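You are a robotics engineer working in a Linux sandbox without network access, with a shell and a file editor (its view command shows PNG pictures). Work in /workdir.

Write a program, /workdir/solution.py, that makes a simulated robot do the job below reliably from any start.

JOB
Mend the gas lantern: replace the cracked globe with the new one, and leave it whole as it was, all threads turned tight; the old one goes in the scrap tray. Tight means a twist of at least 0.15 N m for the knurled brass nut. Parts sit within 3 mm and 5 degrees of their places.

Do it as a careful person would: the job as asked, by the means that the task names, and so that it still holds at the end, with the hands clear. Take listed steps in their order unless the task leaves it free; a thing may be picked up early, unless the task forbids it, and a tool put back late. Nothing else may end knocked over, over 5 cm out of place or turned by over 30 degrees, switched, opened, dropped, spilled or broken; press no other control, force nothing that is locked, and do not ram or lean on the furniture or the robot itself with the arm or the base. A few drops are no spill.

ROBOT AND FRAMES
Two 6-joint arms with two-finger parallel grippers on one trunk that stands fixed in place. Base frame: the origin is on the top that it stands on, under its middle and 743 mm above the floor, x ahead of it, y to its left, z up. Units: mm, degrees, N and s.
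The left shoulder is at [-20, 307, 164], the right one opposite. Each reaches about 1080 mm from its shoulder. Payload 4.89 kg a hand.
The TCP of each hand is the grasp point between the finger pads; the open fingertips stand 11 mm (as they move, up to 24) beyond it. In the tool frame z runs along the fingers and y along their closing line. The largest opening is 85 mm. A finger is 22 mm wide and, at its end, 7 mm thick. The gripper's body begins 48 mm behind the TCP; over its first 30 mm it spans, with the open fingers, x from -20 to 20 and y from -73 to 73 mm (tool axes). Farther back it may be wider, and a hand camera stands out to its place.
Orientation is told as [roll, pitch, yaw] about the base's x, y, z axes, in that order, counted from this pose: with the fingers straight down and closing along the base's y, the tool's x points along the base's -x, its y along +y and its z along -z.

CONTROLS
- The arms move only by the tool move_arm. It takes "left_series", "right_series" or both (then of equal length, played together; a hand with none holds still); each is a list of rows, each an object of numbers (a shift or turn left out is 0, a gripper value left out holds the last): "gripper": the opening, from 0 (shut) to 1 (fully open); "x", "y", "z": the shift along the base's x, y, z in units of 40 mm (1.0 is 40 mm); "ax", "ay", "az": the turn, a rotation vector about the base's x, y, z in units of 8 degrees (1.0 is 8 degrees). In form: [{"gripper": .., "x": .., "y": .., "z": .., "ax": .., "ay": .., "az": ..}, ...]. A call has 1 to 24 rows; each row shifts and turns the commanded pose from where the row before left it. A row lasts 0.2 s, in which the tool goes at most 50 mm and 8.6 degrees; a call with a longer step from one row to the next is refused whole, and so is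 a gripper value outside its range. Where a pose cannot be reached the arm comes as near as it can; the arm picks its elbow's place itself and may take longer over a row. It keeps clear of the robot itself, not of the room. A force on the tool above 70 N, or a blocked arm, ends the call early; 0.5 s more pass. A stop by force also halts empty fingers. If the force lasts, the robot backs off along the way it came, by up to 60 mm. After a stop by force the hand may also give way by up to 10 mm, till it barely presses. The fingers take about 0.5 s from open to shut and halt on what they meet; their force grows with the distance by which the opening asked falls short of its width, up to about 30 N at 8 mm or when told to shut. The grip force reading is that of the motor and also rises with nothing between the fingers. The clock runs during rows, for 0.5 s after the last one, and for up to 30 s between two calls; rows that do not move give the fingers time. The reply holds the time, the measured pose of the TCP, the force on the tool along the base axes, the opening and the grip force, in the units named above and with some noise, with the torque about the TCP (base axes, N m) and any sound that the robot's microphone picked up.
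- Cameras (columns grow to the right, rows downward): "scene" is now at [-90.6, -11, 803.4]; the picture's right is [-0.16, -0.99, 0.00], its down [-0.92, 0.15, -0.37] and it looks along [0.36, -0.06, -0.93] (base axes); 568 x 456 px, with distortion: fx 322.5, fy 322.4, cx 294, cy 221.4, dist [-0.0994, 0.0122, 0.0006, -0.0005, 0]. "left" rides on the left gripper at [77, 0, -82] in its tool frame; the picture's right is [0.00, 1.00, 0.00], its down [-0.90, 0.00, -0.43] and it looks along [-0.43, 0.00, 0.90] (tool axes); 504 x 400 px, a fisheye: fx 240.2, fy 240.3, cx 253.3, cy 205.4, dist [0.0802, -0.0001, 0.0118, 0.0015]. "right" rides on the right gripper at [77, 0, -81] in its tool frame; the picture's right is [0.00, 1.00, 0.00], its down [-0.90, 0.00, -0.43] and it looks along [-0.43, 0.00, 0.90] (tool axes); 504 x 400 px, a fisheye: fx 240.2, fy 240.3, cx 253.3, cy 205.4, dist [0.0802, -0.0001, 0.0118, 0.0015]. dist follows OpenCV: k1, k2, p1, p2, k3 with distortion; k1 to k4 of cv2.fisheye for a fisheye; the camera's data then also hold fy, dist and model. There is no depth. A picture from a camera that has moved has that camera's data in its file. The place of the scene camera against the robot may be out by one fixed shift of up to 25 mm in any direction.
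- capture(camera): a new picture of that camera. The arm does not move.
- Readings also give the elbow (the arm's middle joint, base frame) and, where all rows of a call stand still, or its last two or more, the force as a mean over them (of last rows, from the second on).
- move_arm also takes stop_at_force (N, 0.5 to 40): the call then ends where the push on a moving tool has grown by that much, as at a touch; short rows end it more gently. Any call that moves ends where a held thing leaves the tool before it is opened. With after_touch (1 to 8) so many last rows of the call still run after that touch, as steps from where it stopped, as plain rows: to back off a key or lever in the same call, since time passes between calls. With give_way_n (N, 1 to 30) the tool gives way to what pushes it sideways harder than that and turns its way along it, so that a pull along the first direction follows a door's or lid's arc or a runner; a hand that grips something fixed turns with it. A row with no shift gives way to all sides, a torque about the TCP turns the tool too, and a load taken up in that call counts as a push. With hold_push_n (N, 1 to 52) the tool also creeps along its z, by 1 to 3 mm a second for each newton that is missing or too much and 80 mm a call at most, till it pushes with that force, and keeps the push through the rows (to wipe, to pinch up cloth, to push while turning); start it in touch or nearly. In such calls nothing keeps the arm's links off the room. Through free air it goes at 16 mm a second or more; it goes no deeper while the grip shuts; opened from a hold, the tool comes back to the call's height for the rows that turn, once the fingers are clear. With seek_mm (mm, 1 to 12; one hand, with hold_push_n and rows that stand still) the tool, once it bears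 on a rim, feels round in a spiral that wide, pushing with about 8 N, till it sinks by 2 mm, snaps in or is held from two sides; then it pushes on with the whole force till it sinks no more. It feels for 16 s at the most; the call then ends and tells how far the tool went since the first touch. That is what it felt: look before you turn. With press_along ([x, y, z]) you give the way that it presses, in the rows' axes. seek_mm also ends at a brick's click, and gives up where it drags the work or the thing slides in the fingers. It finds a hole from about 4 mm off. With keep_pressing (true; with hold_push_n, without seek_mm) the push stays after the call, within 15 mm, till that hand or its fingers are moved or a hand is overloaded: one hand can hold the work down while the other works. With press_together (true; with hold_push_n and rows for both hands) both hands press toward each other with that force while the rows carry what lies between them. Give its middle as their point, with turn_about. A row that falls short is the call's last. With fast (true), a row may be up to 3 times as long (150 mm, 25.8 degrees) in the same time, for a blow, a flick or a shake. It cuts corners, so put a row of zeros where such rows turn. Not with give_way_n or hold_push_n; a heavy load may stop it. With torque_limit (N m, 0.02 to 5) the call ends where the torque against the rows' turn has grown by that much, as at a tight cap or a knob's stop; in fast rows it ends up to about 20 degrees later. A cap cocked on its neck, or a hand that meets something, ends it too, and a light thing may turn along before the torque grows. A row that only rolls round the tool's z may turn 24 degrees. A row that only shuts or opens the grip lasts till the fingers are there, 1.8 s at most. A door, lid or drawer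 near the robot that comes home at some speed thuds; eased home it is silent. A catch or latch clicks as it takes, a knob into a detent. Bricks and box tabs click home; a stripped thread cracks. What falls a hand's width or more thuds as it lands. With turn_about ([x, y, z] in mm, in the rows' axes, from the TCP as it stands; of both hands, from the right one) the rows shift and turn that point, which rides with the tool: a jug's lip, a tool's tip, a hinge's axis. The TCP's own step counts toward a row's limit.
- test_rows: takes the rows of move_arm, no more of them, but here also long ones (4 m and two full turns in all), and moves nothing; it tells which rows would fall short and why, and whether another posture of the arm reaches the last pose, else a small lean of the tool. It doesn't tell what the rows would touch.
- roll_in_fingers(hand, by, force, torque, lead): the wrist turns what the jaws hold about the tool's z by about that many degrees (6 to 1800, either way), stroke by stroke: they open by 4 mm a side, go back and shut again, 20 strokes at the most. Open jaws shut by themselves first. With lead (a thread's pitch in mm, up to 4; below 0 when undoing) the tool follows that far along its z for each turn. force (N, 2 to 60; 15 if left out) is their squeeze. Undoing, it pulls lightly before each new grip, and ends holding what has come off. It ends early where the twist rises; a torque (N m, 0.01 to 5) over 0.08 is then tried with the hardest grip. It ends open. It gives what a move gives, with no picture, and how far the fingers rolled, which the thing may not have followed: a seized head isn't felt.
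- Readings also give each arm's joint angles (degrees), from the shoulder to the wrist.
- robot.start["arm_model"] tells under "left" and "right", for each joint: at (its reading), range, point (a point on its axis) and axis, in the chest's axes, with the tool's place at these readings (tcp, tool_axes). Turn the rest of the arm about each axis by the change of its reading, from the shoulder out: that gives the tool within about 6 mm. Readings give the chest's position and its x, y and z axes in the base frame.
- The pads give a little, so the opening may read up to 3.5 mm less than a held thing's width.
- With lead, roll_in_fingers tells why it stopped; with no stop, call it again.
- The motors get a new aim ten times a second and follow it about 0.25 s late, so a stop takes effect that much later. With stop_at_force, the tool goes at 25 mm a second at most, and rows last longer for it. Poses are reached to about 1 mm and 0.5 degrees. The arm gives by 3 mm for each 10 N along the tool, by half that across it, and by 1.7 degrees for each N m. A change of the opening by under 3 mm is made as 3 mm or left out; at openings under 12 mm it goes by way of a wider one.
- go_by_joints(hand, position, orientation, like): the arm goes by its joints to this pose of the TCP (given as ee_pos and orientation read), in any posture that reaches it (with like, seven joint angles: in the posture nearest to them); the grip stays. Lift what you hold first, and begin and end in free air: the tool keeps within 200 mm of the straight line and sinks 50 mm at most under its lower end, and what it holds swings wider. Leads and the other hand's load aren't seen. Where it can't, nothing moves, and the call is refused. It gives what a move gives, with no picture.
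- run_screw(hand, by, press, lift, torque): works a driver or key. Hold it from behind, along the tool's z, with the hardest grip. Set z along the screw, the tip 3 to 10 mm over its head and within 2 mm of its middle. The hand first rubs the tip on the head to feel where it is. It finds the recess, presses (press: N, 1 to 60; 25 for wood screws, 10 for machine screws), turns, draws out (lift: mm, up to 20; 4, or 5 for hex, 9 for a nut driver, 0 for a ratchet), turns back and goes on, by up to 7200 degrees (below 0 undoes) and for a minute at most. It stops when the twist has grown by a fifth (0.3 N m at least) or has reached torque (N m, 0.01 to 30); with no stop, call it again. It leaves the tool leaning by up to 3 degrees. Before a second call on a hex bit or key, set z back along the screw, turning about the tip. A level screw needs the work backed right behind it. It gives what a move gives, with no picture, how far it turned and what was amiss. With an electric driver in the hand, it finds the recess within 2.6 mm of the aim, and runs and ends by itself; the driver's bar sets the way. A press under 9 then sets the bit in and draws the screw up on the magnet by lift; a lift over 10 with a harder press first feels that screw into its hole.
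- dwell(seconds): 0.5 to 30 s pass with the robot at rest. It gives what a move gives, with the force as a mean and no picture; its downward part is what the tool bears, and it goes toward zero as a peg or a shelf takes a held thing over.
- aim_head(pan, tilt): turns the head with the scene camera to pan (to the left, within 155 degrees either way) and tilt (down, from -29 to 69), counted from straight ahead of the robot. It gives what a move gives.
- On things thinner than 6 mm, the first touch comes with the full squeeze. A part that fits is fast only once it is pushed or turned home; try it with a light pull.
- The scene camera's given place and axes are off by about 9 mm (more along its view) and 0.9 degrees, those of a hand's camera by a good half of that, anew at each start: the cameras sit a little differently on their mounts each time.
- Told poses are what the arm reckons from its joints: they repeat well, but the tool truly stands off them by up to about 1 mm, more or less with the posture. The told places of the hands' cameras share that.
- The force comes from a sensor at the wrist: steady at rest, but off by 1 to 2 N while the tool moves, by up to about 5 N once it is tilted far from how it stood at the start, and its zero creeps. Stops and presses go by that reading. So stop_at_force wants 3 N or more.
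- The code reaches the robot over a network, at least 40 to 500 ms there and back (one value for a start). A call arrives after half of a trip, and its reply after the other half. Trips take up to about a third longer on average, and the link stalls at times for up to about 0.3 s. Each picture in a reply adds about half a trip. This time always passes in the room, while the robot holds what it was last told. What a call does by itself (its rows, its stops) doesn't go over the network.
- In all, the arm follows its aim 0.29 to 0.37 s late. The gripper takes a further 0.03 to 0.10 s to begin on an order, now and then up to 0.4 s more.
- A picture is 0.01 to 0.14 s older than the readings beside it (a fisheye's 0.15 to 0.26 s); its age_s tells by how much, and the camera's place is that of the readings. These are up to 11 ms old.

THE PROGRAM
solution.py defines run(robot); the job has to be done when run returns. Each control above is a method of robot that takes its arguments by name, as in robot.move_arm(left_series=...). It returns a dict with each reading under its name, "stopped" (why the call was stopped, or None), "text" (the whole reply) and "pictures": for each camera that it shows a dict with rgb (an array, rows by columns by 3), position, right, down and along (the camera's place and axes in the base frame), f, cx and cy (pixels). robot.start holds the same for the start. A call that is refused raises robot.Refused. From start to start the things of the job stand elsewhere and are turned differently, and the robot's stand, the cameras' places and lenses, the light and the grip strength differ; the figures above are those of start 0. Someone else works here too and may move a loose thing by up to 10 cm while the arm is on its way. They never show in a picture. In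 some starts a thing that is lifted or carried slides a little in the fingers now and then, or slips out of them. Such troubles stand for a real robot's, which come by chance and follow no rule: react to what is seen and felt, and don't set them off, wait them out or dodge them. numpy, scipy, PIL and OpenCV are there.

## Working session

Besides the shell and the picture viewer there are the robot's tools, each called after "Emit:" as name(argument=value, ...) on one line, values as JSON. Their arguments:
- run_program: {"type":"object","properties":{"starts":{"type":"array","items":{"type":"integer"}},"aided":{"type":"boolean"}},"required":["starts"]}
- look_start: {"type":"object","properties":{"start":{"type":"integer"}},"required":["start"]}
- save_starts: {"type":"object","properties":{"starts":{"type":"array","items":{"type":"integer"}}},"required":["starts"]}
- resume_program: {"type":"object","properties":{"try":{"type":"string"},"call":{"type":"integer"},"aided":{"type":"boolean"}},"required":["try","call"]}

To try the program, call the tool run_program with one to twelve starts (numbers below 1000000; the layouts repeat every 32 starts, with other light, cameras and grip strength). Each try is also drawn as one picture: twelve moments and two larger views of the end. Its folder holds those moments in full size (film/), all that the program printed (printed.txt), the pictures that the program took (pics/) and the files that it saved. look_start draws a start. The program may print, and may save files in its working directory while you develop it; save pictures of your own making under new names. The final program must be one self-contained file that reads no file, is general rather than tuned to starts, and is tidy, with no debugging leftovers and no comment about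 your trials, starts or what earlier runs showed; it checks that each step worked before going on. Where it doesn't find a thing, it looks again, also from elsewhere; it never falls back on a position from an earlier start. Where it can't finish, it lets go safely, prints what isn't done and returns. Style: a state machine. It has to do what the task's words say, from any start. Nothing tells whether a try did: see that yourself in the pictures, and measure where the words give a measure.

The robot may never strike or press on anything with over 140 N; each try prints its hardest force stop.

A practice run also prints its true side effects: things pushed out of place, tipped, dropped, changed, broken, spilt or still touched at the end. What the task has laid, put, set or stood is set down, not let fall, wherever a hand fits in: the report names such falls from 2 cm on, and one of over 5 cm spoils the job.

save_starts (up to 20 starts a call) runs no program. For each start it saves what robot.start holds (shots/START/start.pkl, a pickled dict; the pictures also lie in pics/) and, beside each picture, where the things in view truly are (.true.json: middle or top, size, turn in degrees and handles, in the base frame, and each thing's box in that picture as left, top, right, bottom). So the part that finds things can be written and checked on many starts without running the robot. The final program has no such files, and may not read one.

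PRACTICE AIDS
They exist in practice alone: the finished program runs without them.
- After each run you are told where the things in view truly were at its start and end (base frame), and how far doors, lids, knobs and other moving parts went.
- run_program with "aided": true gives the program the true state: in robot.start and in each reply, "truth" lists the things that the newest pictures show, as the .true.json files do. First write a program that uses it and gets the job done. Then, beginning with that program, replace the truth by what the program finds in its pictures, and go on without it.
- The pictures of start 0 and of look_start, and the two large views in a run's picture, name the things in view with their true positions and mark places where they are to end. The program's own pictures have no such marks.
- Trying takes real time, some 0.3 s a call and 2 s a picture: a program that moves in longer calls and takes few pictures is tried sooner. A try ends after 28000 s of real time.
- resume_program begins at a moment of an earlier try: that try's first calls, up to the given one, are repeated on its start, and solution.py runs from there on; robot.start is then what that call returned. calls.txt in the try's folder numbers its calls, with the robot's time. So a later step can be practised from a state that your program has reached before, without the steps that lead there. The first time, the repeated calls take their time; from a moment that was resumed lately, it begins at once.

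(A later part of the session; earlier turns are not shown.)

```bash
cd /workdir; cat src/d_vision.py src/e_things.py
```

```text
# ------------------------------------------------------------------- vision

def ramp(value, low, high):
    return np.clip((value - low) / (high - low), 0, 1)


def fingertip_depth(opening):
    return 24.6 - 13.6 * (opening / FULL_OPENING) ** 2


def gripper_boxes(position, axes, opening):
    """Boxes (middle, axes, half sizes) round the fingers and the palm."""
    tip, inner = fingertip_depth(opening), opening / 2
    spans = [(11, inner, inner + 8, tip - 20, tip), (11, inner, inner + 14, tip - 40, tip - 20),
             (14, inner, inner + 30, tip - 60, tip - 40), (19, inner / 2 + 8, inner + 32, -78, tip - 50),
             (14, 0, 45, -78, -50)]
    return [(position + axes @ [0, side * (y0 + y1) / 2, (z0 + z1) / 2], axes,
             np.array([x, (y1 - y0) / 2, (z1 - z0) / 2]))
            for x, y0, y1, z0, z1 in spans for side in (1, -1)]


class View:
    """A picture of a hand's fisheye camera. mount is the hand's correction of the camera's pose."""

    COARSE = 2

    def __init__(self, picture, mount):
        self.mount = mount
        self.told_place = np.array(picture["position"], float)
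        self.told_axes = np.column_stack([picture[key] for key in ("right", "down", "along")])
        self.focal = np.array([picture["f"], picture["fy"]])
        self.centre = np.array([picture["cx"], picture["cy"]])
        self.distortion = np.r_[np.array(picture["dist"])[::-1], 1.0]
        self.raw = picture["rgb"]
        self.grain = self._grain()
        self.colours = self._colours()
        rows, columns = np.mgrid[:self.raw.shape[0]:self.COARSE, :self.raw.shape[1]:self.COARSE]
        self.own_rays = self._own_rays(np.stack([columns, rows], axis=-1)).astype(np.float32)
        self.free_depth = np.where(self.own_rays[..., 2] > 0.48, 1e4, 0).astype(np.float32)

    @property
    def rgb(self):
        return cv2.GaussianBlur(self.raw.astype(np.float32), (0, 0), 0.7)

    @property
    def slopes(self):
        return [cv2.Scharr(self.rgb, -1, dx, 1 - dx, scale=1 / 32) for dx in (1, 0)]

    def _grain(self):
        """The edges' direction at each pixel as a doubled angle, near 1 long at a clear edge."""
        dx, dy = self.slopes
        xx, yy, xy = (cv2.GaussianBlur(dot(a, b), (0, 0), 1.1) for a, b in ((dx, dx), (dy, dy), (dx, dy)))
        return np.dstack([xx - yy, 2 * xy]) / (xx + yy + 30)[..., None]

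    def _colours(self):
        """Maps from 0 to 1 of the colours that matter, some of them judged against the table's wood."""
        red, green, blue = np.moveaxis(np.log(self.rgb + 8), -1, 0)
        tints = np.dstack([red - green, green - blue, np.maximum(red, green)])
        desk = self.sample(tints, self.project(grid(range(-100, 500, 15), range(-400, 400, 15), [0])))
        warm = (desk[:, 0] + desk[:, 1] > 0.25) & (desk[:, 0] < 0.6)
        redder, yellower, lighter = np.moveaxis(tints - np.median(desk[warm | ~warm.any()], axis=0), -1, 0)
        return {"blue": ramp(green - red, 0.05, 0.25) * ramp(blue - green, 0, 0.12),
                "red": ramp(red - green, 0.55, 0.85),
                "brass": ramp(yellower, 0.08, 0.3) * ramp(red - green, 0.8, 0.6),
                "pale": (ramp(redder + yellower, -0.03, -0.18) * ramp(blue - red, 0.4, 0.2)
                         * ramp(lighter, -1.0, -0.6)),
                "wood": ramp(np.hypot(redder, yellower), 0.3, 0.15) * ramp(lighter, -0.7, -0.4),
                "shade": cv2.GaussianBlur(self.rgb[..., 0], (0, 0), 2.0)}

    def _bend(self, angle):
        return angle * np.polyval(self.distortion, angle ** 2)

    def _own_rays(self, pixels):
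        flat = (pixels - self.centre) / self.focal
        angles = np.linspace(0, 1.5, 300)
        angle = np.interp(np.linalg.norm(flat, axis=-1, keepdims=True), self._bend(angles), angles)
        return np.concatenate([unit(flat) * np.sin(angle), np.cos(angle)], axis=-1)

    @property
    def place(self):
        return self.told_place + self.told_axes @ self.mount[:3]

    @property
    def axes(self):
        return self.told_axes @ turn(self.mount[3:])

    def project(self, points):
        own = (points - self.place) @ self.axes
        aside = np.hypot(own[..., 0], own[..., 1]) + 1e-9
        scale = self._bend(np.minimum(np.arctan2(aside, own[..., 2]), 1.5)) / aside
        return self.centre + self.focal * own[..., :2] * scale[..., None]

    def normals(self, points, ahead):
        """Pixels of points on a curve and the curve's normals there; ahead lies a little farther along."""
        pixels = self.project(points)
        return pixels, unit(self.project(ahead) - pixels)[..., ::-1] * [1, -1]

    @staticmethod
    def sample(image, pixels, mode=cv2.INTER_LINEAR):
        flat = pixels.reshape(-1, 2).astype(np.float32)
        table = np.resize(flat, (len(flat) // 1024 + 1, 1024, 2))
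        values = cv2.remap(image, table, None, mode).reshape(table.shape[0] * 1024, -1)
        return values[:len(flat)].reshape(pixels.shape[:-1] + image.shape[2:])

    def shows(self, points, pixels=None):
        pixels = self.project(points) if pixels is None else pixels
        free = self.sample(self.free_depth, pixels / self.COARSE, cv2.INTER_NEAREST)
        return free > np.linalg.norm(points - self.place, axis=-1)

    def hide_box(self, middle, axes, half):
        """Mark what lies behind this box as not shown."""
        rays = (self.own_rays @ (self.axes.T @ axes) + 1e-9).astype(np.float32)
        centre, spread = ((middle - self.place) @ axes).astype(np.float32) / rays, np.abs(np.float32(half) / rays)
        near = np.maximum.reduce(np.moveaxis(centre - spread, -1, 0).copy())
        far = np.minimum.reduce(np.moveaxis(centre + spread, -1, 0).copy())
        np.minimum(self.free_depth, near, out=self.free_depth, where=(near < far) & (near > 0))

    def hide_capsule(self, a, b, radius):
        middle, way = np.add(a, b) / 2, np.subtract(b, a)
        aside = unit(np.cross(way, middle - self.place))
        self.hide_box(middle, np.column_stack([unit(way), aside, np.cross(unit(way), aside)]),
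                      np.array([np.linalg.norm(way) / 2 + 0.8 * radius, radius, 0.7 * radius]))

    def behind(self, things, boxes=()):
        """A copy of the view in which what lies behind these round things and boxes is not shown."""
        view = copy.copy(self)
        free = view.free_depth = self.free_depth.copy()
        for box in boxes:
            view.hide_box(*box)
        for thing in things:
            rings = [to_base(thing.pose, ring(radius + 2, height, 24)) for radius, height in thing.shape.profile]
            for band in map(np.vstack, zip(rings, rings[1:])):
                outline = cv2.convexHull(np.int32(self.project(band) / self.COARSE + 0.5))
                depth = float(np.linalg.norm(band - self.place, axis=1).min())
                np.minimum(free, cv2.fillConvexPoly(free.copy(), outline, depth), out=free)
        return view


def eyes_of(view, poses):
    """The camera's place in the frame of each pose."""
    return np.einsum("nij,ni->nj", frame_of(poses), view.place - poses[:, :3])


class Shape:
    """How a thing looks: patches of its colour, and an outline that subclasses give."""

    def __init__(self, colour, patches):
        self.colour, self.patches = colour, patches

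    def hides(self, points, eyes):
        return np.zeros((len(eyes), points.shape[1]), bool)

    def project_patches(self, view, poses):
        points = to_base(poses, self.patches)
        pixels = view.project(points)
        return pixels, view.shows(points, pixels) & ~self.hides(self.patches[None], eyes_of(view, poses))

    def face_match(self, views, poses):
        """For each pose, how well the thing's face has its colour (0 to 1)."""
        total, count = 0.0, 0.1 * len(self.patches)
        for view in views:
            pixels, shown = self.project_patches(view, poses)
            total = total + dot(view.sample(view.colours[self.colour], pixels), shown)
            count = count + shown.sum(axis=1)
        return total / count

    def edge_match(self, views, poses):
        """For each pose, how well the pictures' edges run along the thing's outline (up to 1)."""
        total, count = 0.0, 1e-6
        for view in views:
            own, tangents, real = self.outline(eyes_of(view, poses), spacing=3.0)
            points = to_base(poses, own)
            pixels, normals = view.normals(points, to_base(poses, own + 0.1 * tangents))
            nx, ny = np.moveaxis(normals, -1, 0)
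            grain = view.sample(view.grain, pixels)
            shown = real & view.shows(points, pixels)
            total = total + dot(grain[..., 0] * (nx * nx - ny * ny) + grain[..., 1] * 2 * nx * ny, shown)
            count = count + shown.sum(axis=1) + 0.2 * real.sum(axis=1) / len(views)
        return total / count

    def match(self, views, poses):
        return self.edge_match(views, poses) * (0.4 + 0.6 * self.face_match(views, poses))


class Round(Shape):
    """A thing turned about its axis.

    profile: corners (radius, height, 1 where it shows as a line) from foot to top.
    painted: rings (radius, height) on which it has its colour.
    glass: seen from above its top, its lines show on the far side too.
    """

    def __init__(self, colour, profile, painted, glass=False):
        super().__init__(colour, np.vstack([ring(radius, height) for radius, height in painted]))
        self.profile, self.marked = np.array(profile, float)[:, :2], np.array(profile)[:, 2] > 0
        self.radius, self.height = self.profile.max(axis=0)
        self.glass = glass

    def outline(self, eyes, spacing):
        """Edge points in the thing's frame, their tangents, and which of them each eye sees."""
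        away, facing = np.hypot(eyes[:, :1], eyes[:, 1:2]) + 1e-6, bearing(eyes)[:, None]
        clear = self.glass & (eyes[:, 2:] > 0.7 * away)
        slants = np.vstack([[1, 0], np.diff(self.profile, axis=0), [-1, 0]])
        points, tangents, real = [], [], []
        for (radius, height), marked, below, above in zip(self.profile, self.marked, slants, slants[1:]):
            angles = np.linspace(0, 360, int(8 + 12 * np.sqrt(radius) / spacing), endpoint=False)
            sight = away * np.cos(np.radians(angles)) - radius, eyes[:, 2:] - height
            lower, upper = (dh * sight[0] - dr * sight[1] > 0 for dr, dh in (below, above))
            points.append(radius * compass(facing + angles) + height * UP)
            tangents.append(compass(facing + angles + 90))
            real.append(lower | upper | clear if marked else lower ^ upper)
            dr, dh = above
            if 4 < dh < 75 and dr <= 0.1 * dh:
                graze = (radius + dr / dh * sight[1]) / away
                count = int(1 + 3 * np.sqrt(dh) / spacing)
                share = np.tile((np.arange(count) + 0.5) / count, 2)[:, None]
                outward = compass(facing + np.degrees(np.arccos(np.clip(graze, -1, 1))) * np.repeat([1, -1], count))
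                points.append((radius + share * dr) * outward + (height + share * dh) * UP)
                tangents.append(unit(dr * outward + dh * UP))
                real.append(np.repeat(np.abs(graze) < 0.8, 2 * count, axis=1))
        points = np.hstack(points)
        return points, np.hstack(tangents), np.hstack(real) & (clear | ~self.hides(points, eyes))

    def hides(self, points, eyes):
        """Which points lie behind the thing, as seen from the eyes."""
        sight = eyes[:, None] - points + 1e-9
        hidden = np.zeros(sight.shape[:2], bool)
        for radius, height in self.profile:
            rise = height - points[..., 2]
            share = rise / sight[..., 2]
            crossing = np.hypot(*(points[..., i] + share * sight[..., i] for i in (0, 1)))
            hidden |= (np.abs(rise) > 0.1) & (share > 0) & (crossing < radius - 0.15)
        return hidden

    def middle(self, poses):
        return poses[..., :3] + self.height / 2 * axis_of(poses)

    def span(self, poses):
        """The z of the thing's lowest and of its highest point."""
        axes = axis_of(poses)[..., None, :]
        centres = poses[..., 2:3] + self.profile[:, 1] * axes[..., 2]
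        slants = self.profile[:, 0] * np.hypot(axes[..., 0], axes[..., 1])
        return (centres - slants).min(axis=-1), (centres + slants).max(axis=-1)

    def resting(self, places, tilt, directions):
        """Poses in which the thing rests on these places, with its top tilted toward these directions."""
        poses = upright(places, directions)
        poses[..., 3:5] = tilt * compass(poses[..., 5] + 90)[..., :2]
        poses[..., :2] -= (self.middle(poses) - places)[..., :2]
        poses[..., 2] += places[..., 2] - self.span(poses)[0]
        return poses


class Capped(Round):
    """A round thing with a hole in its foot only: a dark spot on its top speaks against a pose."""

    def match(self, views, poses):
        spots, holes = to_base(poses, np.vstack([ring(1.8, self.height), ring(8, self.height)])), []
        for view in views:
            inner, outer = view.sample(view.colours["shade"], view.project(spots)).reshape(-1, 2, 8).min(axis=2).T
            shown = view.shows(spots).all(axis=1) & (unit(eyes_of(view, poses) - self.height * UP)[:, 2] > 0.25)
            holes.append(shown * ramp((inner + 1) / (outer + 1), 0.9, 0.7))
        return super().match(views, poses) * (1 - 0.3 * np.max(holes, axis=0))


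class Flat(Shape):
    """A rectangle, given by its corners; shares places patches on it."""

    def __init__(self, colour, corners, shares):
        self.corners = np.array(corners, float)
        self.sides = self.corners[[1, 3]] - self.corners[0]
        self.front = unit(np.cross(*self.sides))
        super().__init__(colour, self.corners[0] + shares @ self.sides)

    def box(self, pose):
        """The rectangle in this pose as a thin box: middle, axes, half sizes."""
        axes = frame_of(pose) @ np.column_stack([*unit(self.sides), self.front])
        return to_base(pose, self.corners).mean(axis=0), axes, np.r_[np.linalg.norm(self.sides, axis=1) / 2 + 3, 1]

    def outline(self, eyes, spacing):
        sides = np.roll(self.corners, -1, axis=0) - self.corners
        shares = np.linspace(0.1, 0.9, int(36 / spacing))[:, None, None]
        points = (self.corners + shares * sides).reshape(1, -1, 3)
        return points, unit(sides + 0 * shares).reshape(1, -1, 3), np.ones((len(eyes), points.shape[1]), bool)


class Print(Flat):
    """A printed sheet, known by where it has ink and where bare paper."""

    def __init__(self, corners, size, ink, paper):
        super().__init__("pale", corners, np.vstack([ink, paper]) / size)
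        self.pattern = np.r_[np.zeros(len(ink)), np.ones(len(paper))]

    def hides(self, points, eyes):
        return np.repeat(unit(eyes - self.corners.mean(axis=0)) @ self.front[:, None] < 0.2, points.shape[1], axis=1)

    def face_match(self, views, poses):
        total, count = 0.0, 0.6
        for view in views:
            pixels, shown = self.project_patches(view, poses)
            share, paper = shown / (shown.sum(axis=1, keepdims=True) + 1e-6), shown * self.pattern
            seen, printed = (shown * (values - dot(values, share)[:, None])
                             for values in (view.sample(view.colours["shade"], pixels), self.pattern))
            likeness = dot(seen, unit(printed)) / np.sqrt(dot(seen, seen) + 100 * shown.sum(axis=1) + 1)
            paleness = dot(view.sample(view.colours[self.colour], pixels), paper) / (paper.sum(axis=1) + 1)
            weight = dot(printed, printed) / (len(self.pattern) * self.pattern.var())
            total, count = total + weight * likeness * (0.4 + 0.6 * paleness), count + weight
        return total / count

    def match(self, views, poses):
        return self.face_match(views, poses) + 0.3 * self.edge_match(views, poses)


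def find_edges(view, shape, pose, reach):
    """Outline points (in the thing's frame) with the nearest clear edge to each, within reach pixels."""
    own, tangents, real = (part[0] for part in shape.outline(eyes_of(view, pose[None]), spacing=1.0))
    shown = real & view.shows(to_base(pose, own))
    own, tangents = own[shown], tangents[shown]
    pixels, normals = view.normals(to_base(pose, own), to_base(pose, own + 0.1 * tangents))
    along = normals[:, ::-1] * [-1, 1]
    steps = np.arange(-reach - 0.5, reach + 0.6, 0.5)
    probes = (pixels[:, None] + steps[:, None] * normals[:, None]
              + np.array([-1.2, 0, 1.2])[:, None, None, None] * along[:, None])
    slope = np.stack([view.sample(image, probes, cv2.INTER_CUBIC).mean(axis=0) for image in view.slopes], axis=-1)
    strength, skew = (np.linalg.norm(dot(slope, way[:, None, None]), axis=-1) for way in (normals, along))
    before, here, after = strength[:, :-2], strength[:, 1:-1], strength[:, 2:]
    clarity = here / (here + 6) * ((here > before) & (here >= after) & (here > 2.5 * skew[:, 1:-1] + 1.5))
    best = np.arange(len(own)), np.argmax(clarity * np.exp(-0.5 * (steps[1:-1] / reach) ** 2), axis=1)
    offset = steps[1:-1] + 0.25 * (after - before) / np.maximum(2 * here - before - after, 1e-6)
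    return own, pixels + np.clip(offset[best], -reach, reach)[:, None] * normals, normals, clarity[best]


def refine(views, shape, guess, spread, mount_spread=None, reaches=(4, 3, 2, 2, 1.5, 1.5)):
    """Fit a pose to the edges in the views; spread says how far off the guess may be.

    With mount_spread, the mount that the views share is fitted too.
    """
    mount = views[0].mount
    spread = np.r_[spread, [] if mount_spread is None else mount_spread]
    prior = np.r_[guess, np.zeros(6)][:len(spread)]
    values = np.r_[guess, mount][:len(spread)]

    def misses(values):
        mount[:len(values) - 6] = values[6:]
        return np.concatenate([dot(view.project(to_base(values[:6], own)) - pixels, normals)
                               for view, (own, pixels, normals, _) in zip(views, edges)])

    for reach in reaches:
        edges = [find_edges(view, shape, values[:6], reach) for view in views]
        clarity = np.concatenate([found[3] for found in edges])
        slopes = np.column_stack([misses(values + step) - misses(values) for step in 0.01 * np.eye(len(values))]) * 100
        for _ in range(4):
            miss = misses(values)
            weighted = slopes.T * clarity / (1 + (3 * miss / reach) ** 2)
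            values = values - np.linalg.solve(weighted @ slopes + np.diag(spread ** -2.0),
                                              weighted @ miss + (values - prior) / spread ** 2)
    return values[:6]


def best_of(poses, rate, views, count):
    scores = np.concatenate([rate(views, batch) for batch in np.array_split(poses, 1 + len(poses) // 500)])
    return poses[np.argsort(-scores)[:count]]


def best_fit(fits):
    return max(fits, key=lambda fit: fit[1])


def search(views, shape, poses, play, spread):
    """The pose that fits best, near one of these, and its score.

    play: how far the truth may lie from the nearest of the poses.
    spread: how far the last fit to the edges may move it.
    """
    poses = best_of(poses, shape.face_match, views, 4000)
    scatter = np.random.default_rng(0).uniform(-1, 1, (4, 20, 16, 6))
    scatter[:, :, 0] = 0
    for offsets, scale in zip(scatter, (1, 0.7, 0.45, 0.25)):
        poses = best_of(poses, shape.match, views, 20)
        poses = (poses[:, None] + scale * offsets[:len(poses)] * play).reshape(-1, 6)
    pose = best_of(poses, shape.match, views, 1)[0]
    if spread is not None:
        pose = refine(views, shape, pose, spread)
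    return pose, shape.match(views, pose[None])[0]


# ------------------------------------------------------- things of the job

GLOBE_SEAT, HOOD_SEAT, NUT_TIGHT, NUT_LOOSE, ROD_TOP = 98.0, 160.0, 202.0, 208.0, 214.0
THREAD_PITCH, MOST_TURNING = 1.0, 11 * 360.0
RUNNING_TORQUE, TIGHT_TORQUE = 0.12, 0.21
TRAY_WIDTH, TRAY_HEIGHT, TRAY_FLOOR, BOARD = 138.0, 28.0, 4.0, 6.0

NUT_PROFILE = [(14.2, 1.2, 0), (14.3, 12, 0), (13.8, 15.6, 1), (11.85, 18.1, 1)]
HOOD_PROFILE = [(47.3, 1, 0), (47.5, 3.1, 0), (29.7, 16.2, 1), (19.5, 22.4, 0), (18.7, 42, 1), (3.9, 42, 1)]
GLOBE_PROFILE = [(25.7, 0.5, 1), (29, 0.5, 0), (28.9, 59.5, 1), (28.8, 70, 1), (25.7, 70, 1)]
TANK_PROFILE = [(58, 0.5, 0), (58.3, 11, 1), (58.3, 28, 1), (58, 38, 0), (50, 53, 0), (28, 62, 0),
                (34, 98, 0), (34.2, 105, 1), (31, 105, 1)]
ROD_TIP = [(3, 212.8, 0), (2, 214, 1)]

NUT = Capped("brass", [(3.2, 0, 1), (13.2, 0, 0)] + NUT_PROFILE, [(1.5, 18.1), (9, 18.1), (14.5, 8), (9, 0)])
HOOD = Round("blue", [(29.5, 0, 1), (46.5, 0, 0)] + HOOD_PROFILE, [(42, 8), (25, 20), (12, 42), (38, 0)])
GLOBE = Round("pale", GLOBE_PROFILE, [(27.3, 70), (29, 50), (29, 20)], glass=True)
TRAY = Flat("red", [(-70, -70, 23), (70, -70, 23), (70, 70, 23), (-70, 70, 23)],
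            grid(np.linspace(0.06, 0.94, 5), np.linspace(0.06, 0.94, 5)))
LEAFLET = Print([(-210, -96, 0), (210, -96, 0), (210, 53, 264), (-210, 53, 264)], (420, 300),
                ink=[(317, 63), (377, 63), (332, 37), (362, 37), (332, 89), (362, 89), (198, 38), (222, 38),
                     (211, 100), (66, 163), (86, 163), (345, 221), (75, 77), (50, 285), (110, 285), (170, 285)],
                paper=np.vstack([grid((25, 140, 270), (25, 80, 160, 215)), grid((250, 320, 390), [287]),
                                 grid((110, 305, 395), (175, 205))]))


def lifted(profile, rise):
    return [(radius, height + rise, marked) for radius, height, marked in profile]


def lantern_shape(with_hood, nut_height):
    """The lantern at a stage of the work; nut_height is None while the nut is off."""
    painted = [(55, 45), (45, 56), (42, HOOD_SEAT + 8), (25, HOOD_SEAT + 20)]
    if not with_hood:
        return Round("blue", TANK_PROFILE + [(3, 105, 0), (3, 158, 0)] + ROD_TIP, painted[:2])
    hooded = TANK_PROFILE + lifted(HOOD_PROFILE, HOOD_SEAT)
    if nut_height is None:
        return Round("blue", hooded + [(3, NUT_TIGHT, 0)] + ROD_TIP, painted)
    return Round("blue", hooded[:-1] + lifted(NUT_PROFILE, max(nut_height, NUT_TIGHT)), painted)
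```

```bash
cd /workdir; cat src/f_scene.py src/g_rig.py
```

```text
# -------------------------------------------------------------------- scene

@dataclass(eq=False)
class Thing:
    """What is known of a thing.

    step: spacing of the grid on which it is searched for.
    freedom: how far a fit may change its height, its tilt and its yaw.
    scores: the least match at which it counts as still in its place, and as found in a new one.
    views: while it is lost, the pictures taken since.
    ruled_out: solids round the last places where a close look did not find it.
    """
    name: str
    shape: Shape
    step: float
    freedom: tuple
    scores: tuple
    pose: np.ndarray = None
    lost: bool = False
    views: list = field(default_factory=list)
    ruled_out: list = field(default_factory=list)

    @property
    def top(self):
        return self.top_in(self.pose)

    def top_in(self, poses):
        return poses[..., :3] + self.shape.patches[:, 2].max() * axis_of(poses)

    def moved_to(self, pose, tolerance):
        return (level_distance(self.top_in(pose), self.top) > tolerance
                or angle_between(axis_of(pose), axis_of(self.pose)) > 20)

    def shown_in(self, view):
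        looks_down = view.axes[2, 2] < -0.2
        return looks_down and self.shape.project_patches(view, self.pose[None])[1].mean() > 0.2

    def ranged(self, pose, view, point, normal):
        """A picture tells direction far better than distance: slide the top along the line of sight into a plane."""
        sight = self.top_in(pose) - view.place
        return pose + np.r_[sight * dot(point - self.top_in(pose), normal) / dot(sight, normal), 0, 0, 0]

    def fit(self, views, centres, radius, step, rises=(0,), freedom=None, solids=()):
        """The pose round the centres and outside the solids that fits the views best, and its score."""
        height, tilt, yaw = np.maximum(freedom or self.freedom, 0.01)
        across = step * np.arange(-(radius // step), radius // step + 1)
        offsets = grid(across, across, rises, [0], [0], range(0, 90, 15) if yaw > 1 else [0])
        poses = (centres + offsets[:, None]).reshape(-1, 6)
        if solids:
            ends = np.stack([poses[:, :3], self.top_in(poses)])
            gaps = np.min([gap(ends) for gap in solids], axis=(0, 1))
            poses = poses[gaps >= min(10, gaps.max())]
        return search(views, self.shape, poses, [0.7 * step, 0.7 * step, 0.7 * height, 1.2 * tilt, 1.2 * tilt, 3 * yaw],
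                      [3, 3, height, tilt, tilt, yaw])


@dataclass(eq=False)
class Part(Thing):
    """A part of the lantern.

    width, opening: its width in the fingers, and how far they open to go round it.
    grip_height: the TCP's height over its foot in a hold from straight above.
    seat: its foot's height over the table when it is put on the lantern.
    rests: the tilts at which it can rest: upright, on its side, on its head.
    most_pitch: how far a hold may lean from its axis before the hand meets it.
    """
    width: float = 0.0
    opening: float = 0.0
    grip_height: float = 0.0
    seat: float = 0.0
    rests: tuple = ()
    most_pitch: float = 100.0

    def hold(self, pitch):
        """The hold from above, with the tool pitched about the fingers' closing line."""
        axes = turn([0, pitch, 0]) @ FINGERS_DOWN
        rise = min(self.shape.height / 5, 9) if abs(pitch) <= 90 else -9
        pads = (self.grip_height - 18 + rise * abs(axes[0, 2])) * UP
        return pads - 18 * axes[:, 2], axes

    def ways_to_rest(self, place, step):
        """For each tilt at which the part can rest on a place, its poses in directions this far apart."""
        return [self.shape.resting(place, tilt, range(0, 360, step) if tilt % 180 else [0]) for tilt in self.rests]


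class Scene:
    """Where the things are, as far as pictures and touch have told."""

    MIDDLE, EXTENT = np.array([200.0, 0.0, 0.0]), 520
    BERTH = 16.0

    def __init__(self, shoulders):
        self.arm_feet = [at_height(shoulder, 0) for shoulder in shoulders]
        self.plates = [block(foot, 0, *Arm.PLATE) for foot in self.arm_feet]
        self.robot_feet = HEAD_STAND + [pillar(foot, 80, 150) for foot in self.arm_feet]
        self.table = 0.0
        self.lantern = Thing("lantern", lantern_shape(True, NUT_TIGHT), 8, (0, 0, 0), (0.2, 0.27))
        self.tray = Thing("scrap tray", TRAY, 12, (0, 0, 3), (0.3, 0.5))
        self.nut = Part("nut", NUT, 5, (3, 4, 0), (0.2, 0.38),
                        width=28, opening=48, grip_height=28, seat=NUT_LOOSE, rests=(0, 90, 180), most_pitch=180)
        self.hood = Part("hood", HOOD, 6, (3, 1.5, 0), (0.2, 0.28),
                         width=36, opening=80, grip_height=45, seat=HOOD_SEAT, rests=(0, 126, 180))
        self.old_globe, self.new_globe = (
            Part(name, GLOBE, 6, (3, tilt, 0), scores,
                 width=58, opening=82, grip_height=73, seat=GLOBE_SEAT, rests=(0, 90))
            for name, tilt, scores in (("cracked globe", 0, (0.16, 0.3)), ("new globe", 6, (0.22, 0.42))))
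        self.parts = [self.nut, self.hood, self.old_globe, self.new_globe]
        self.mounted = {self.old_globe: GLOBE_SEAT, self.hood: HOOD_SEAT, self.nut: NUT_TIGHT}
        self.stands, self.sheets = [], []
        self.overview = []

    @property
    def things(self):
        return [self.lantern, self.tray] + self.parts

    def known(self, things):
        return [thing for thing in things if thing.pose is not None]

    def on_axis(self, height):
        return at_height(self.lantern.pose, self.table + height)

    def restack(self):
        """Bring the mounted parts' poses and the lantern's look in line with their heights."""
        for part, height in self.mounted.items():
            part.pose = upright(self.on_axis(height))
        self.lantern.shape = lantern_shape(self.hood in self.mounted, self.mounted.get(self.nut))

    def mount(self, part, height):
        self.mounted[part] = height
        self.restack()

    def in_tray(self, part):
        offset = (part.shape.middle(part.pose) - self.tray.pose[:3]) @ frame_of(self.tray.pose)
        return np.abs(offset[:2]).max() < TRAY_WIDTH / 2 - 22

    def lift_at(self, pose):
        """How far a part in this pose has to go straight up to be in free air."""
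        if level_distance(pose, self.lantern.pose) < 20:
            return max(self.table + ROD_TOP + 30 - pose[2], 45.0)
        return 55 + 45 * np.sin(np.radians(tilt_of(pose)))

    def obstacles(self, without=()):
        """The lantern topples easily, so its upper parts are given a wide berth."""
        found = HEAD_STAND + self.stands
        for thing in self.known(thing for thing in self.things if thing not in without):
            if thing is self.lantern:
                found += [pillar(thing.pose, *size) for size in ((60, 62), (44, 108), (3 + self.BERTH, ROD_TOP))]
            elif thing is self.tray:
                found.append(fence(thing.pose[:3], thing.pose[5], TRAY_WIDTH, TRAY_HEIGHT))
            else:
                middle = at_height(thing.shape.middle(thing.pose), thing.shape.span(thing.pose)[1])
                extra = self.BERTH if thing in self.mounted else 0.5 * level_distance(thing.top, middle)
                found.append(pillar(middle, thing.shape.radius + extra, 0))
        return found

    def spot_lantern(self, views):
        """Find the lantern roughly, in pictures of cameras whose mounts are not yet measured."""
        across = range(-self.EXTENT, self.EXTENT, 8)
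        poses = upright(self.MIDDLE + grid(across, across, [self.table]))
        pose, score = best_fit(search([view], self.lantern.shape, poses, [6, 6, 14, 0, 0, 0], None) for view in views)
        self.lantern.lost = score < 0.25
        if not self.lantern.lost:
            self.lantern.pose = upright(at_height(pose, self.table))
            self.restack()
        return not self.lantern.lost

    def spot_leaflet(self, views, margin):
        """If the views show a leaflet, note its stand as an obstacle and its sheet as a screen."""
        places = grid(range(-400, 700, 20), range(-500, 501, 20), [self.table], range(-180, 180, 8))
        pose, score = search([view.behind(self.known([self.lantern])) for view in views], LEAFLET,
                             upright(places[:, :3], places[:, 3]), [14, 14, 5, 0, 0, 5], None)
        if score > 0.42:
            self.stands = [tent(at_height(pose, self.table), pose[5], 420, 193, (53, 264), margin)]
            self.sheets = [LEAFLET.box(pose)]

    def fit_mount(self, views):
        """Fit the mount of a camera, and the lantern's place, to views of the lantern from several sides."""
        mount, shape = views[0].mount, self.lantern.shape
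        mount[:] = 0
        poses = upright(self.on_axis(0) + grid(range(-36, 37, 6), range(-36, 37, 6), range(-30, 31, 10)))
        fits = [(view, *search([view], shape, poses, [4, 4, 6, 0, 0, 0], [5, 5, 5, 0.01, 0.01, 0.01]))
                for view in views]
        weights = np.repeat([max(score, 0.01) ** 4 for _, _, score in fits], 3)
        terms = np.vstack([np.hstack([np.eye(3, 2), -view.told_axes]) for view, _, _ in fits])
        seen = np.concatenate([pose[:3] - self.table * UP for _, pose, _ in fits])
        x, y, *mount[:3] = np.linalg.lstsq(weights[:, None] * terms, weights * seen, rcond=None)[0]
        pose = refine(views, shape, upright([x, y, self.table]), [10, 10, 0.01, 0.01, 0.01, 0.01],
                      mount_spread=[4, 4, 8, 0.4, 0.4, 0.4])
        if min(shape.match([view], pose[None])[0] for view in views) < self.lantern.scores[1]:
            mount[:] = 0
            self.lose(self.lantern)
            raise Trouble("the pictures of the lantern do not agree")
        self.lantern.pose = pose
        self.restack()

    def lose(self, thing, views=()):
        thing.lost, thing.views = True, list(views)

    def fits_of(self, thing, views, anywhere, fallen):
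        """Fits of a thing in its place, round it, and if wanted on the whole table."""
        fits, areas = [], [(upright(self.MIDDLE + self.table * UP), self.EXTENT, thing.step)] if anywhere else []
        if thing.pose is not None:
            low, rises = (thing.shape.span(thing.pose)[0], (0, 5)) if thing in self.parts else (thing.pose[2], (0,))
            last = raised(thing.pose, self.table - low)
            fits.append(thing.fit(views, last, 12, 3, rises))
            areas.append((last, 130, 0.7 * thing.step))
        solids = self.robot_feet + self.stands + thing.ruled_out
        for centre, radius, step in areas:
            fits.append(thing.fit(views, centre, radius, step, solids=solids))
            for poses in thing.ways_to_rest(at_height(centre, self.table), 40) if fallen else ():
                pose, _ = thing.fit(views[-2:], poses, radius, 1.4 * step, freedom=(3, 8, 0), solids=solids)
                fits.append((pose, thing.shape.match(views, pose[None])[0]))
        if fallen:
            for poses in thing.ways_to_rest(at_height(thing.shape.middle(best_fit(fits)[0]), self.table), 15):
                fits += [thing.fit(views, poses[first:first + 6], 0.7 * thing.shape.radius, 0.7 * thing.step,
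                                   freedom=(3, 5, 0)) for first in range(0, len(poses), 6)]
        return fits

    def locate(self, thing, views, anywhere=False, fallen=False):
        """Search for a thing, with fallen also for one that lies on its side or head; tells whether it was found."""
        others = [other for other in [self.lantern] + self.parts
                  if other is not thing and not other.lost and not (thing is self.lantern and other in self.mounted)]
        clear = [view.behind(self.known(others), self.sheets) for view in views]
        fits = self.fits_of(thing, clear, anywhere, fallen and thing in self.parts)
        if thing in self.parts and thing.pose is not None and level_distance(thing.pose, self.lantern.pose) < 30:
            fits.append(thing.fit(views, *self.seat_of(thing), 2, 2, freedom=(1, 0, 0)))
        pose, score = best_fit(fits)
        if score < thing.scores[int(thing.pose is None or thing.moved_to(pose, 12))]:
            return False
        thing.lost, thing.views = False, []
        self.mounted.pop(thing, None)
        if pose[2] - self.table > GLOBE_SEAT - 15:
            self.mounted[thing] = thing.seat
        else:
            thing.pose = self.settled(thing, pose, views) if thing in self.parts else pose
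        self.restack()
        return True

    def settled(self, part, pose, views):
        """The pose near a fitted one in which the part rests: on the table, on a board, or leaning on its edge.

        A part counts as leaning only where that fits clearly better than standing straight.
        The ends of a fallen globe look alike; the one nearer to where its foot was is taken for the foot.
        """
        shape, tilt = part.shape, tilt_of(pose)
        straight = upright(part.top_in(pose) - shape.height * UP, pose[5])
        leans = (0.75 * np.degrees(BOARD / (2 * shape.radius)) < tilt <= 45
                 and shape.match(views, pose[None])[0] > part.fit(views, straight, 3, 3, freedom=(3, 0, 0))[1] + 0.065)
        if tilt > 45:
            rest, middle = min(part.rests, key=lambda rest: abs(rest - tilt)), shape.middle(pose)
            reverse = shape is GLOBE and part.pose is not None and dot(axis_of(pose), middle - part.pose[:3]) < 0
            pose = shape.resting(middle, rest, bearing(axis_of(pose)) + 180 * reverse if rest < 180 else 0)
            pose[:3] += middle - shape.middle(pose)
        elif not leans:
            pose = straight
        height = shape.span(pose)[0] - self.table
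        bare = self.bareness(at_height(pose, self.table) + ring(shape.radius + 8, count=24), views)
        level = BOARD if height > 2 + 4 * bare and not leans else 0.0
        level = level if abs(level - height) < BOARD else height
        return part.ranged(pose, views[-1], part.top_in(pose) + (level - height) * UP, UP)

    @staticmethod
    def bareness(points, views):
        """The share of bare wood among those of the points (along their last axis) that the views show."""
        shown = np.array([view.shows(points) for view in views])
        wood = shown * [view.sample(view.colours["wood"], view.project(points)) for view in views]
        return wood.max(axis=0).sum(axis=-1) / (shown.max(axis=0).sum(axis=-1) + 1)

    def seat_of(self, part):
        return [upright(self.on_axis(part.seat))]

    def tray_spots(self):
        """Places for a globe in the tray, the middle first unless an arm's plate reaches under it."""
        spots = to_base(self.tray.pose, np.vstack([TRAY_FLOOR * UP, ring(24, TRAY_FLOOR)]))
        room = np.min([gap(spots) for gap in self.plates], axis=0, initial=GLOBE.radius + 5)
        return upright(spots[np.argsort(-room, kind="stable")])

    def table_spots(self, part, lying=False):
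        """Roomy places for a part on bare table among the things, off the new globe's board, the best first."""
        feet = [(foot, 66) for foot in self.arm_feet] + [(np.zeros(3), 58), (self.lantern.pose[:3], 58),
                                                         (self.tray.pose[:3], 70), (self.new_globe.pose[:3], 29)]
        hull = cv2.convexHull(np.vstack([foot + ring(radius) for foot, radius in feet])[:, :2].astype(np.float32))
        across = range(-self.EXTENT, self.EXTENT, 20)
        spots = self.MIDDLE + grid(across, across, [self.table])
        inside = np.array([cv2.pointPolygonTest(hull, spot[:2].tolist(), True) for spot in spots]) - part.shape.radius
        tray = block(self.tray.pose[:3], self.tray.pose[5], TRAY_WIDTH, TRAY_WIDTH, TRAY_HEIGHT)
        room = np.min([gap(spots) for gap in [*self.obstacles([part]), *self.plates, tray]], axis=0) - part.shape.radius
        patch = spots[:, None] + np.vstack([ring(part.shape.radius + extra, count=16) for extra in (-8, 8, 24)])
        merit = (np.minimum(room, 60) + 0.5 * np.minimum(inside, 50) + 200 * self.bareness(patch, self.overview)
                 + 0.5 * np.minimum(level_distance(spots, self.new_globe.pose) - part.shape.radius, 150)
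                 - 0.05 * level_distance(spots, self.lantern.pose))
        best = spots[[i for i in np.argsort(-merit) if inside[i] > -10 and room[i] > 8][:40:2]]
        return part.shape.resting(best, part.rests[1], 75 * np.arange(len(best))) if lying else upright(best)


# ------------------------------------------------------------ getting about

@dataclass
class Option:
    """A way to work at a place: the hand travels to the first stance and works through the others."""
    cost: float
    hand: Hand
    stances: list
    pose: np.ndarray = None
    hold: tuple = None


def sampled(ranking):
    """The head of a ranking and ever fewer of the rest, since neighbours tend to fail alike."""
    places = (0, 1, 2, 4, 7, 11, 16, 23, 32, 45, 64, 90, 128, 180)
    return [ranking[place] for place in places if place < len(ranking)]


class Rig:
    """Both arms in the scene: takes pictures, and goes places without touching anything."""

    LEAST_ROOM, SCANT_ROOM, AMPLE_ROOM = -5.0, 5.0, 30.0
    SURVEY = (400, 275)
    PITCHES = sorted({sign * pitch for pitch in (0, 15, 30, 45, 60, 70, 80, 90, 120, 135, 150) for sign in (1, -1)})

    def __init__(self, robot):
        self.robot = robot
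        self.hands = [Hand(robot, name) for name in ("left", "right")]
        self.scene = Scene([hand.arm.shoulder for hand in self.hands])
        self.active = self.hands[0]
        self.random, self.variety = np.random.default_rng(0), 0.0

    def other(self, hand):
        return self.hands[hand is self.hands[0]]

    def able_hands(self):
        """The hands whose camera's mount is measured, or can be."""
        return [hand for hand in self.hands if hand.calibrated or self.free_arc(hand, self.SURVEY, FULL_OPENING)]

    def look(self, hand, tare=True):
        """A picture of the hand's camera, with what the robot hides in it marked."""
        hand.rest()
        if tare:
            hand.tare()
        if hand.part:
            hand.part.pose = hand.held_pose
        view = View(self.robot.capture(camera=hand.name)["pictures"][hand.name], hand.mount)
        for middle, axes, half in gripper_boxes(hand.position, hand.axes, hand.opening):
            view.hide_box(middle, axes, half + (1.5 if hand.calibrated else 7))
        other = self.other(hand)
        for limb in hand.limbs(hand.stance)[:3] + other.limbs(other.stance) + [HEAD_POLE]:
            view.hide_capsule(*limb)
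        for middle, half in HEAD_FOOT:
            view.hide_box(np.array(middle), np.eye(3), half)
        return view

    def room(self, hand, stances, without=(), opening=None, load=()):
        """Clearance of the stances, supposing that the other arm makes way."""
        other = self.other(hand)
        return hand.arm.clearance(np.array(stances), self.scene.obstacles([*without, hand.part]),
                                  other.limbs(other.stance)[:1], opening or hand.opening, load)

    def room_at(self, hand, stances, part, pose):
        """Clearance of the ways up from these stances, in which the fingers are round a part in this pose."""
        scene = self.scene
        without = [part, scene.lantern, *scene.mounted] if level_distance(pose, scene.lantern.pose) < 20 else [part]
        return np.min([self.room(hand, raised(stances, share * scene.lift_at(pose)), without, part.opening)
                       for share in (0, 0.5, 1)], axis=0)

    def effort(self, hand, stance, room):
        """The cost of working in a stance; after setbacks it varies, so that the next try differs."""
        snags = sum(level_distance(hand.arm.pose(stance)[0], place) < 50 for place in hand.snags)
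        return (max(self.AMPLE_ROOM - room, 0) + 10 * max(self.SCANT_ROOM - room, 0) + dot(stance[4:], stance[4:]) / 180
                + 0.2 * row_count(hand.stance, stance) + 25 * snags + self.random.uniform(0, self.variety))

    def options(self, hand, part, pose, hold, spin_cost=0.0):
        """The ways to have a hold on a part in this pose: spun about the part's axis, with a level closing line."""
        spins, lift = np.arange(-180, 180, 15), self.scene.lift_at(pose)
        holds = [tool_at(upright(np.zeros(3), spin), hold) for spin in spins]
        stances = np.array([hand.arm.stance(*tool_at(pose, spun)) for spun in holds])
        return [Option(self.effort(hand, stance, room) + spin_cost * abs(spin), hand,
                       [raised(stance, lift), stance], pose, spun)
                for spin, spun, stance, room in zip(spins, holds, stances, self.room_at(hand, stances, part, pose))
                if room >= self.LEAST_ROOM and abs(stance[3]) < 170 and abs(tool_at(pose, spun)[1][2, 1]) < 0.2]

    def grasps(self, part, pose, goals):
        """The ways to take a part in this pose with a hold that serves for one of the goals too."""
        options = []
        pitches = [pitch for pitch in self.PITCHES if abs(abs(pitch) - tilt_of(pose)) < 61]
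        for hand, pitch in itertools.product(self.able_hands(), pitches):
            hold = part.hold(pitch)
            ends = [option.cost for goal in goals[:5] if abs(pitch) < min(tilt_of(goal) + 91, part.most_pitch)
                    for option in self.options(hand, part, goal, hold)]
            for option in self.options(hand, part, pose, hold) if ends else []:
                option.cost += min(ends) + (19 if pitch else 0) + (0 if hand.calibrated else 12)
                options.append(option)
        return options

    def free_arc(self, hand, heights, opening):
        """The widest range of twists over the lantern at all these heights, and its cost; None if it is too narrow."""
        scene, twists = self.scene, np.arange(-160.0, 161, 10)
        rooms = np.min([self.room(hand, [hand.arm.stance_at(scene.on_axis(height), twist) for twist in twists],
                                  [scene.lantern, *scene.mounted], opening) for height in heights], axis=0)
        runs = itertools.groupby(zip(twists, rooms), key=lambda pair: pair[1] >= self.SCANT_ROOM + 4)
        twists, rooms = zip(*max((list(run) for free, run in runs if free), key=len, default=[(0.0, 0.0)]))
        if twists[-1] - twists[0] < 60:
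            return None
        stance = hand.arm.stance_at(scene.on_axis(min(heights)), hand.stance[3])
        return twists[0], twists[-1], self.effort(hand, stance, np.median(rooms)) - 0.2 * (twists[-1] - twists[0])

    def best_arc(self, hands, heights, opening):
        """Which of the hands can turn best over the lantern, with its least and its most twist."""
        arcs = [(hand, *arc) for hand in hands if (arc := self.free_arc(hand, heights, opening))]
        if not arcs:
            raise Trouble("no hand has room to turn over the lantern")
        return min(arcs, key=lambda arc: arc[-1])[:-1]

    def go(self, options, sight=()):
        """Travel to the cheapest option to which there is a way, and return that option."""
        for option in sampled(sorted(options, key=lambda option: option.cost)):
            if self.travel(option.hand, option.stances, sight):
                return option
        raise Trouble("there is no free way for the hand")

    def travel(self, hand, stances, sight=()):
        """Go to the first stance if the way there and on through the others is free; tells whether it was.

        sight: capsules that the other arm should get out of, too.
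        """
        route = plan_route(hand.stance, stances[0], lambda tried: self.room(hand, tried, load=hand.load))
        if route is None:
            return False
        whole = route + stances[1:]
        if not (self.make_way(hand, fill_in(whole, density=0.7), sight) and hand.can_follow(whole)):
            return False
        self.active = hand
        hand.follow(route)
        return True

    def rise(self, hand):
        """Go back up into free air. Beside the lantern the hand feels its way, and edges off where it catches."""
        lantern = self.scene.lantern.pose
        beside = lantern is not None and 30 < level_distance(hand.aim, lantern) < 150 and hand.aim[2] < hand.free_height
        for _ in range(3 if beside else 0):
            if not hand.feel(at_height(hand.aim, hand.free_height), force=4.0):
                break
            hand.feel(hand.aim - 15 * UP)
            hand.feel(hand.aim + 7 * compass(bearing(hand.aim - lantern[:3])))
        hand.rise()

    def slip_past(self, hand, stance):
        """Go to a stance while the other arm stays as it is; tells whether there was a way."""
        other, obstacles = self.other(hand), self.scene.obstacles()
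        limbs = other.limbs(other.stance)
        route = plan_route(hand.stance, stance, lambda tried: hand.arm.clearance(tried, obstacles, limbs, hand.opening))
        if route is None or not hand.can_follow(route):
            return False
        hand.follow(route)
        return True

    def make_way(self, hand, stances, sight):
        """Park the other arm clear of these stances, best where it is clear of the later work too."""
        idle, scene, swept = self.other(hand), self.scene, hand.limbs(stances)

        def room(tried, limbs, obstacles=()):
            return idle.arm.clearance(tried, obstacles, limbs, idle.opening)

        own = room(idle.stance, [])[0]
        free = room(idle.stance, swept)[0] >= min(20, own)
        if free and room(idle.stance, sight)[0] >= min(0, own):
            return True
        headings, now = np.arange(-165, 166, 15), idle.arm.heading(*idle.stance[:2])
        berths = grid(headings, (220, 320, 450), (430, 560, 680), [idle.stance[3]], [0], [0])
        berths[:, 0] -= idle.arm.heading(0, berths[:, 1])
        passing = room(berths, hand.limbs(hand.stance), scene.obstacles()).reshape(len(headings), -1).max(axis=1)
        cut_off = [np.any(passing[(headings - now) * (headings - heading) < 0] < 0) for heading in headings]
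        needed = room(berths, swept, scene.obstacles())
        costs = ([row_count(idle.stance, berth) for berth in berths] + 0.03 * berths[:, 1]
                 - 0.5 * np.minimum(needed, 50) - 0.3 * np.minimum(room(berths, sight), 0)
                 + 100 * np.repeat(cut_off, len(berths) // len(headings)))
        for thing in scene.known(thing for thing in scene.things if thing not in scene.mounted):
            later = [hand.arm.stance_at(thing.top + rise * UP, twist) for rise in (20, 150) for twist in (-120, 0, 120)]
            costs -= 0.08 * np.clip(room(berths, hand.limbs(later)), -100, 30)
        best = [i for i in np.argsort(costs) if needed[i] > 10]
        return any(self.slip_past(idle, berths[i]) for i in sampled(best)) or free

    def look_from_above(self, target, side=None):
        """Take a picture of a place on the table from above; with side, best from close by and from that bearing."""
        hands = [hand for hand in self.hands if hand.calibrated] or self.hands
        hands = [hand for hand in hands if hand.part] or hands
        heights = (400, 480) if self.scene.lantern.lost or hands[0].part else (290, 400)
        target, across, options = at_height(target, self.scene.table), (-100, -45, 0, 45, 100), []
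        spots = grid(across, across, heights if side is None else (100, 150, 210, 290), range(-150, 151, 60))
        for hand in hands:
            if not hand.part and hand.opening < FULL_OPENING - 6:
                hand.grip(FULL_OPENING)
            now, stances = hand.stance, [hand.arm.stance_at(target + spot[:3], spot[3]) for spot in spots]
            for spot, stance, room in zip(spots, stances, self.room(hand, stances, load=hand.load)):
                if room < 10 or row_count(now, stance) < 3:
                    continue
                cost, best_spot = self.effort(hand, stance, room) + 0.1 * spot[2], np.zeros(3)
                if side is not None:
                    camera_side = hand.arm.pose(stance)[1][:, 0]
                    cost += 0.2 * spot[2] + 0.5 * angle_between(camera_side, compass(side))
                    best_spot = 0.45 * spot[2] * camera_side
                options.append(Option(cost + 0.15 * level_distance(spot, best_spot), hand, [stance]))
        return self.look(self.go(options, [(target, target + 300 * UP, 50)]).hand)
```

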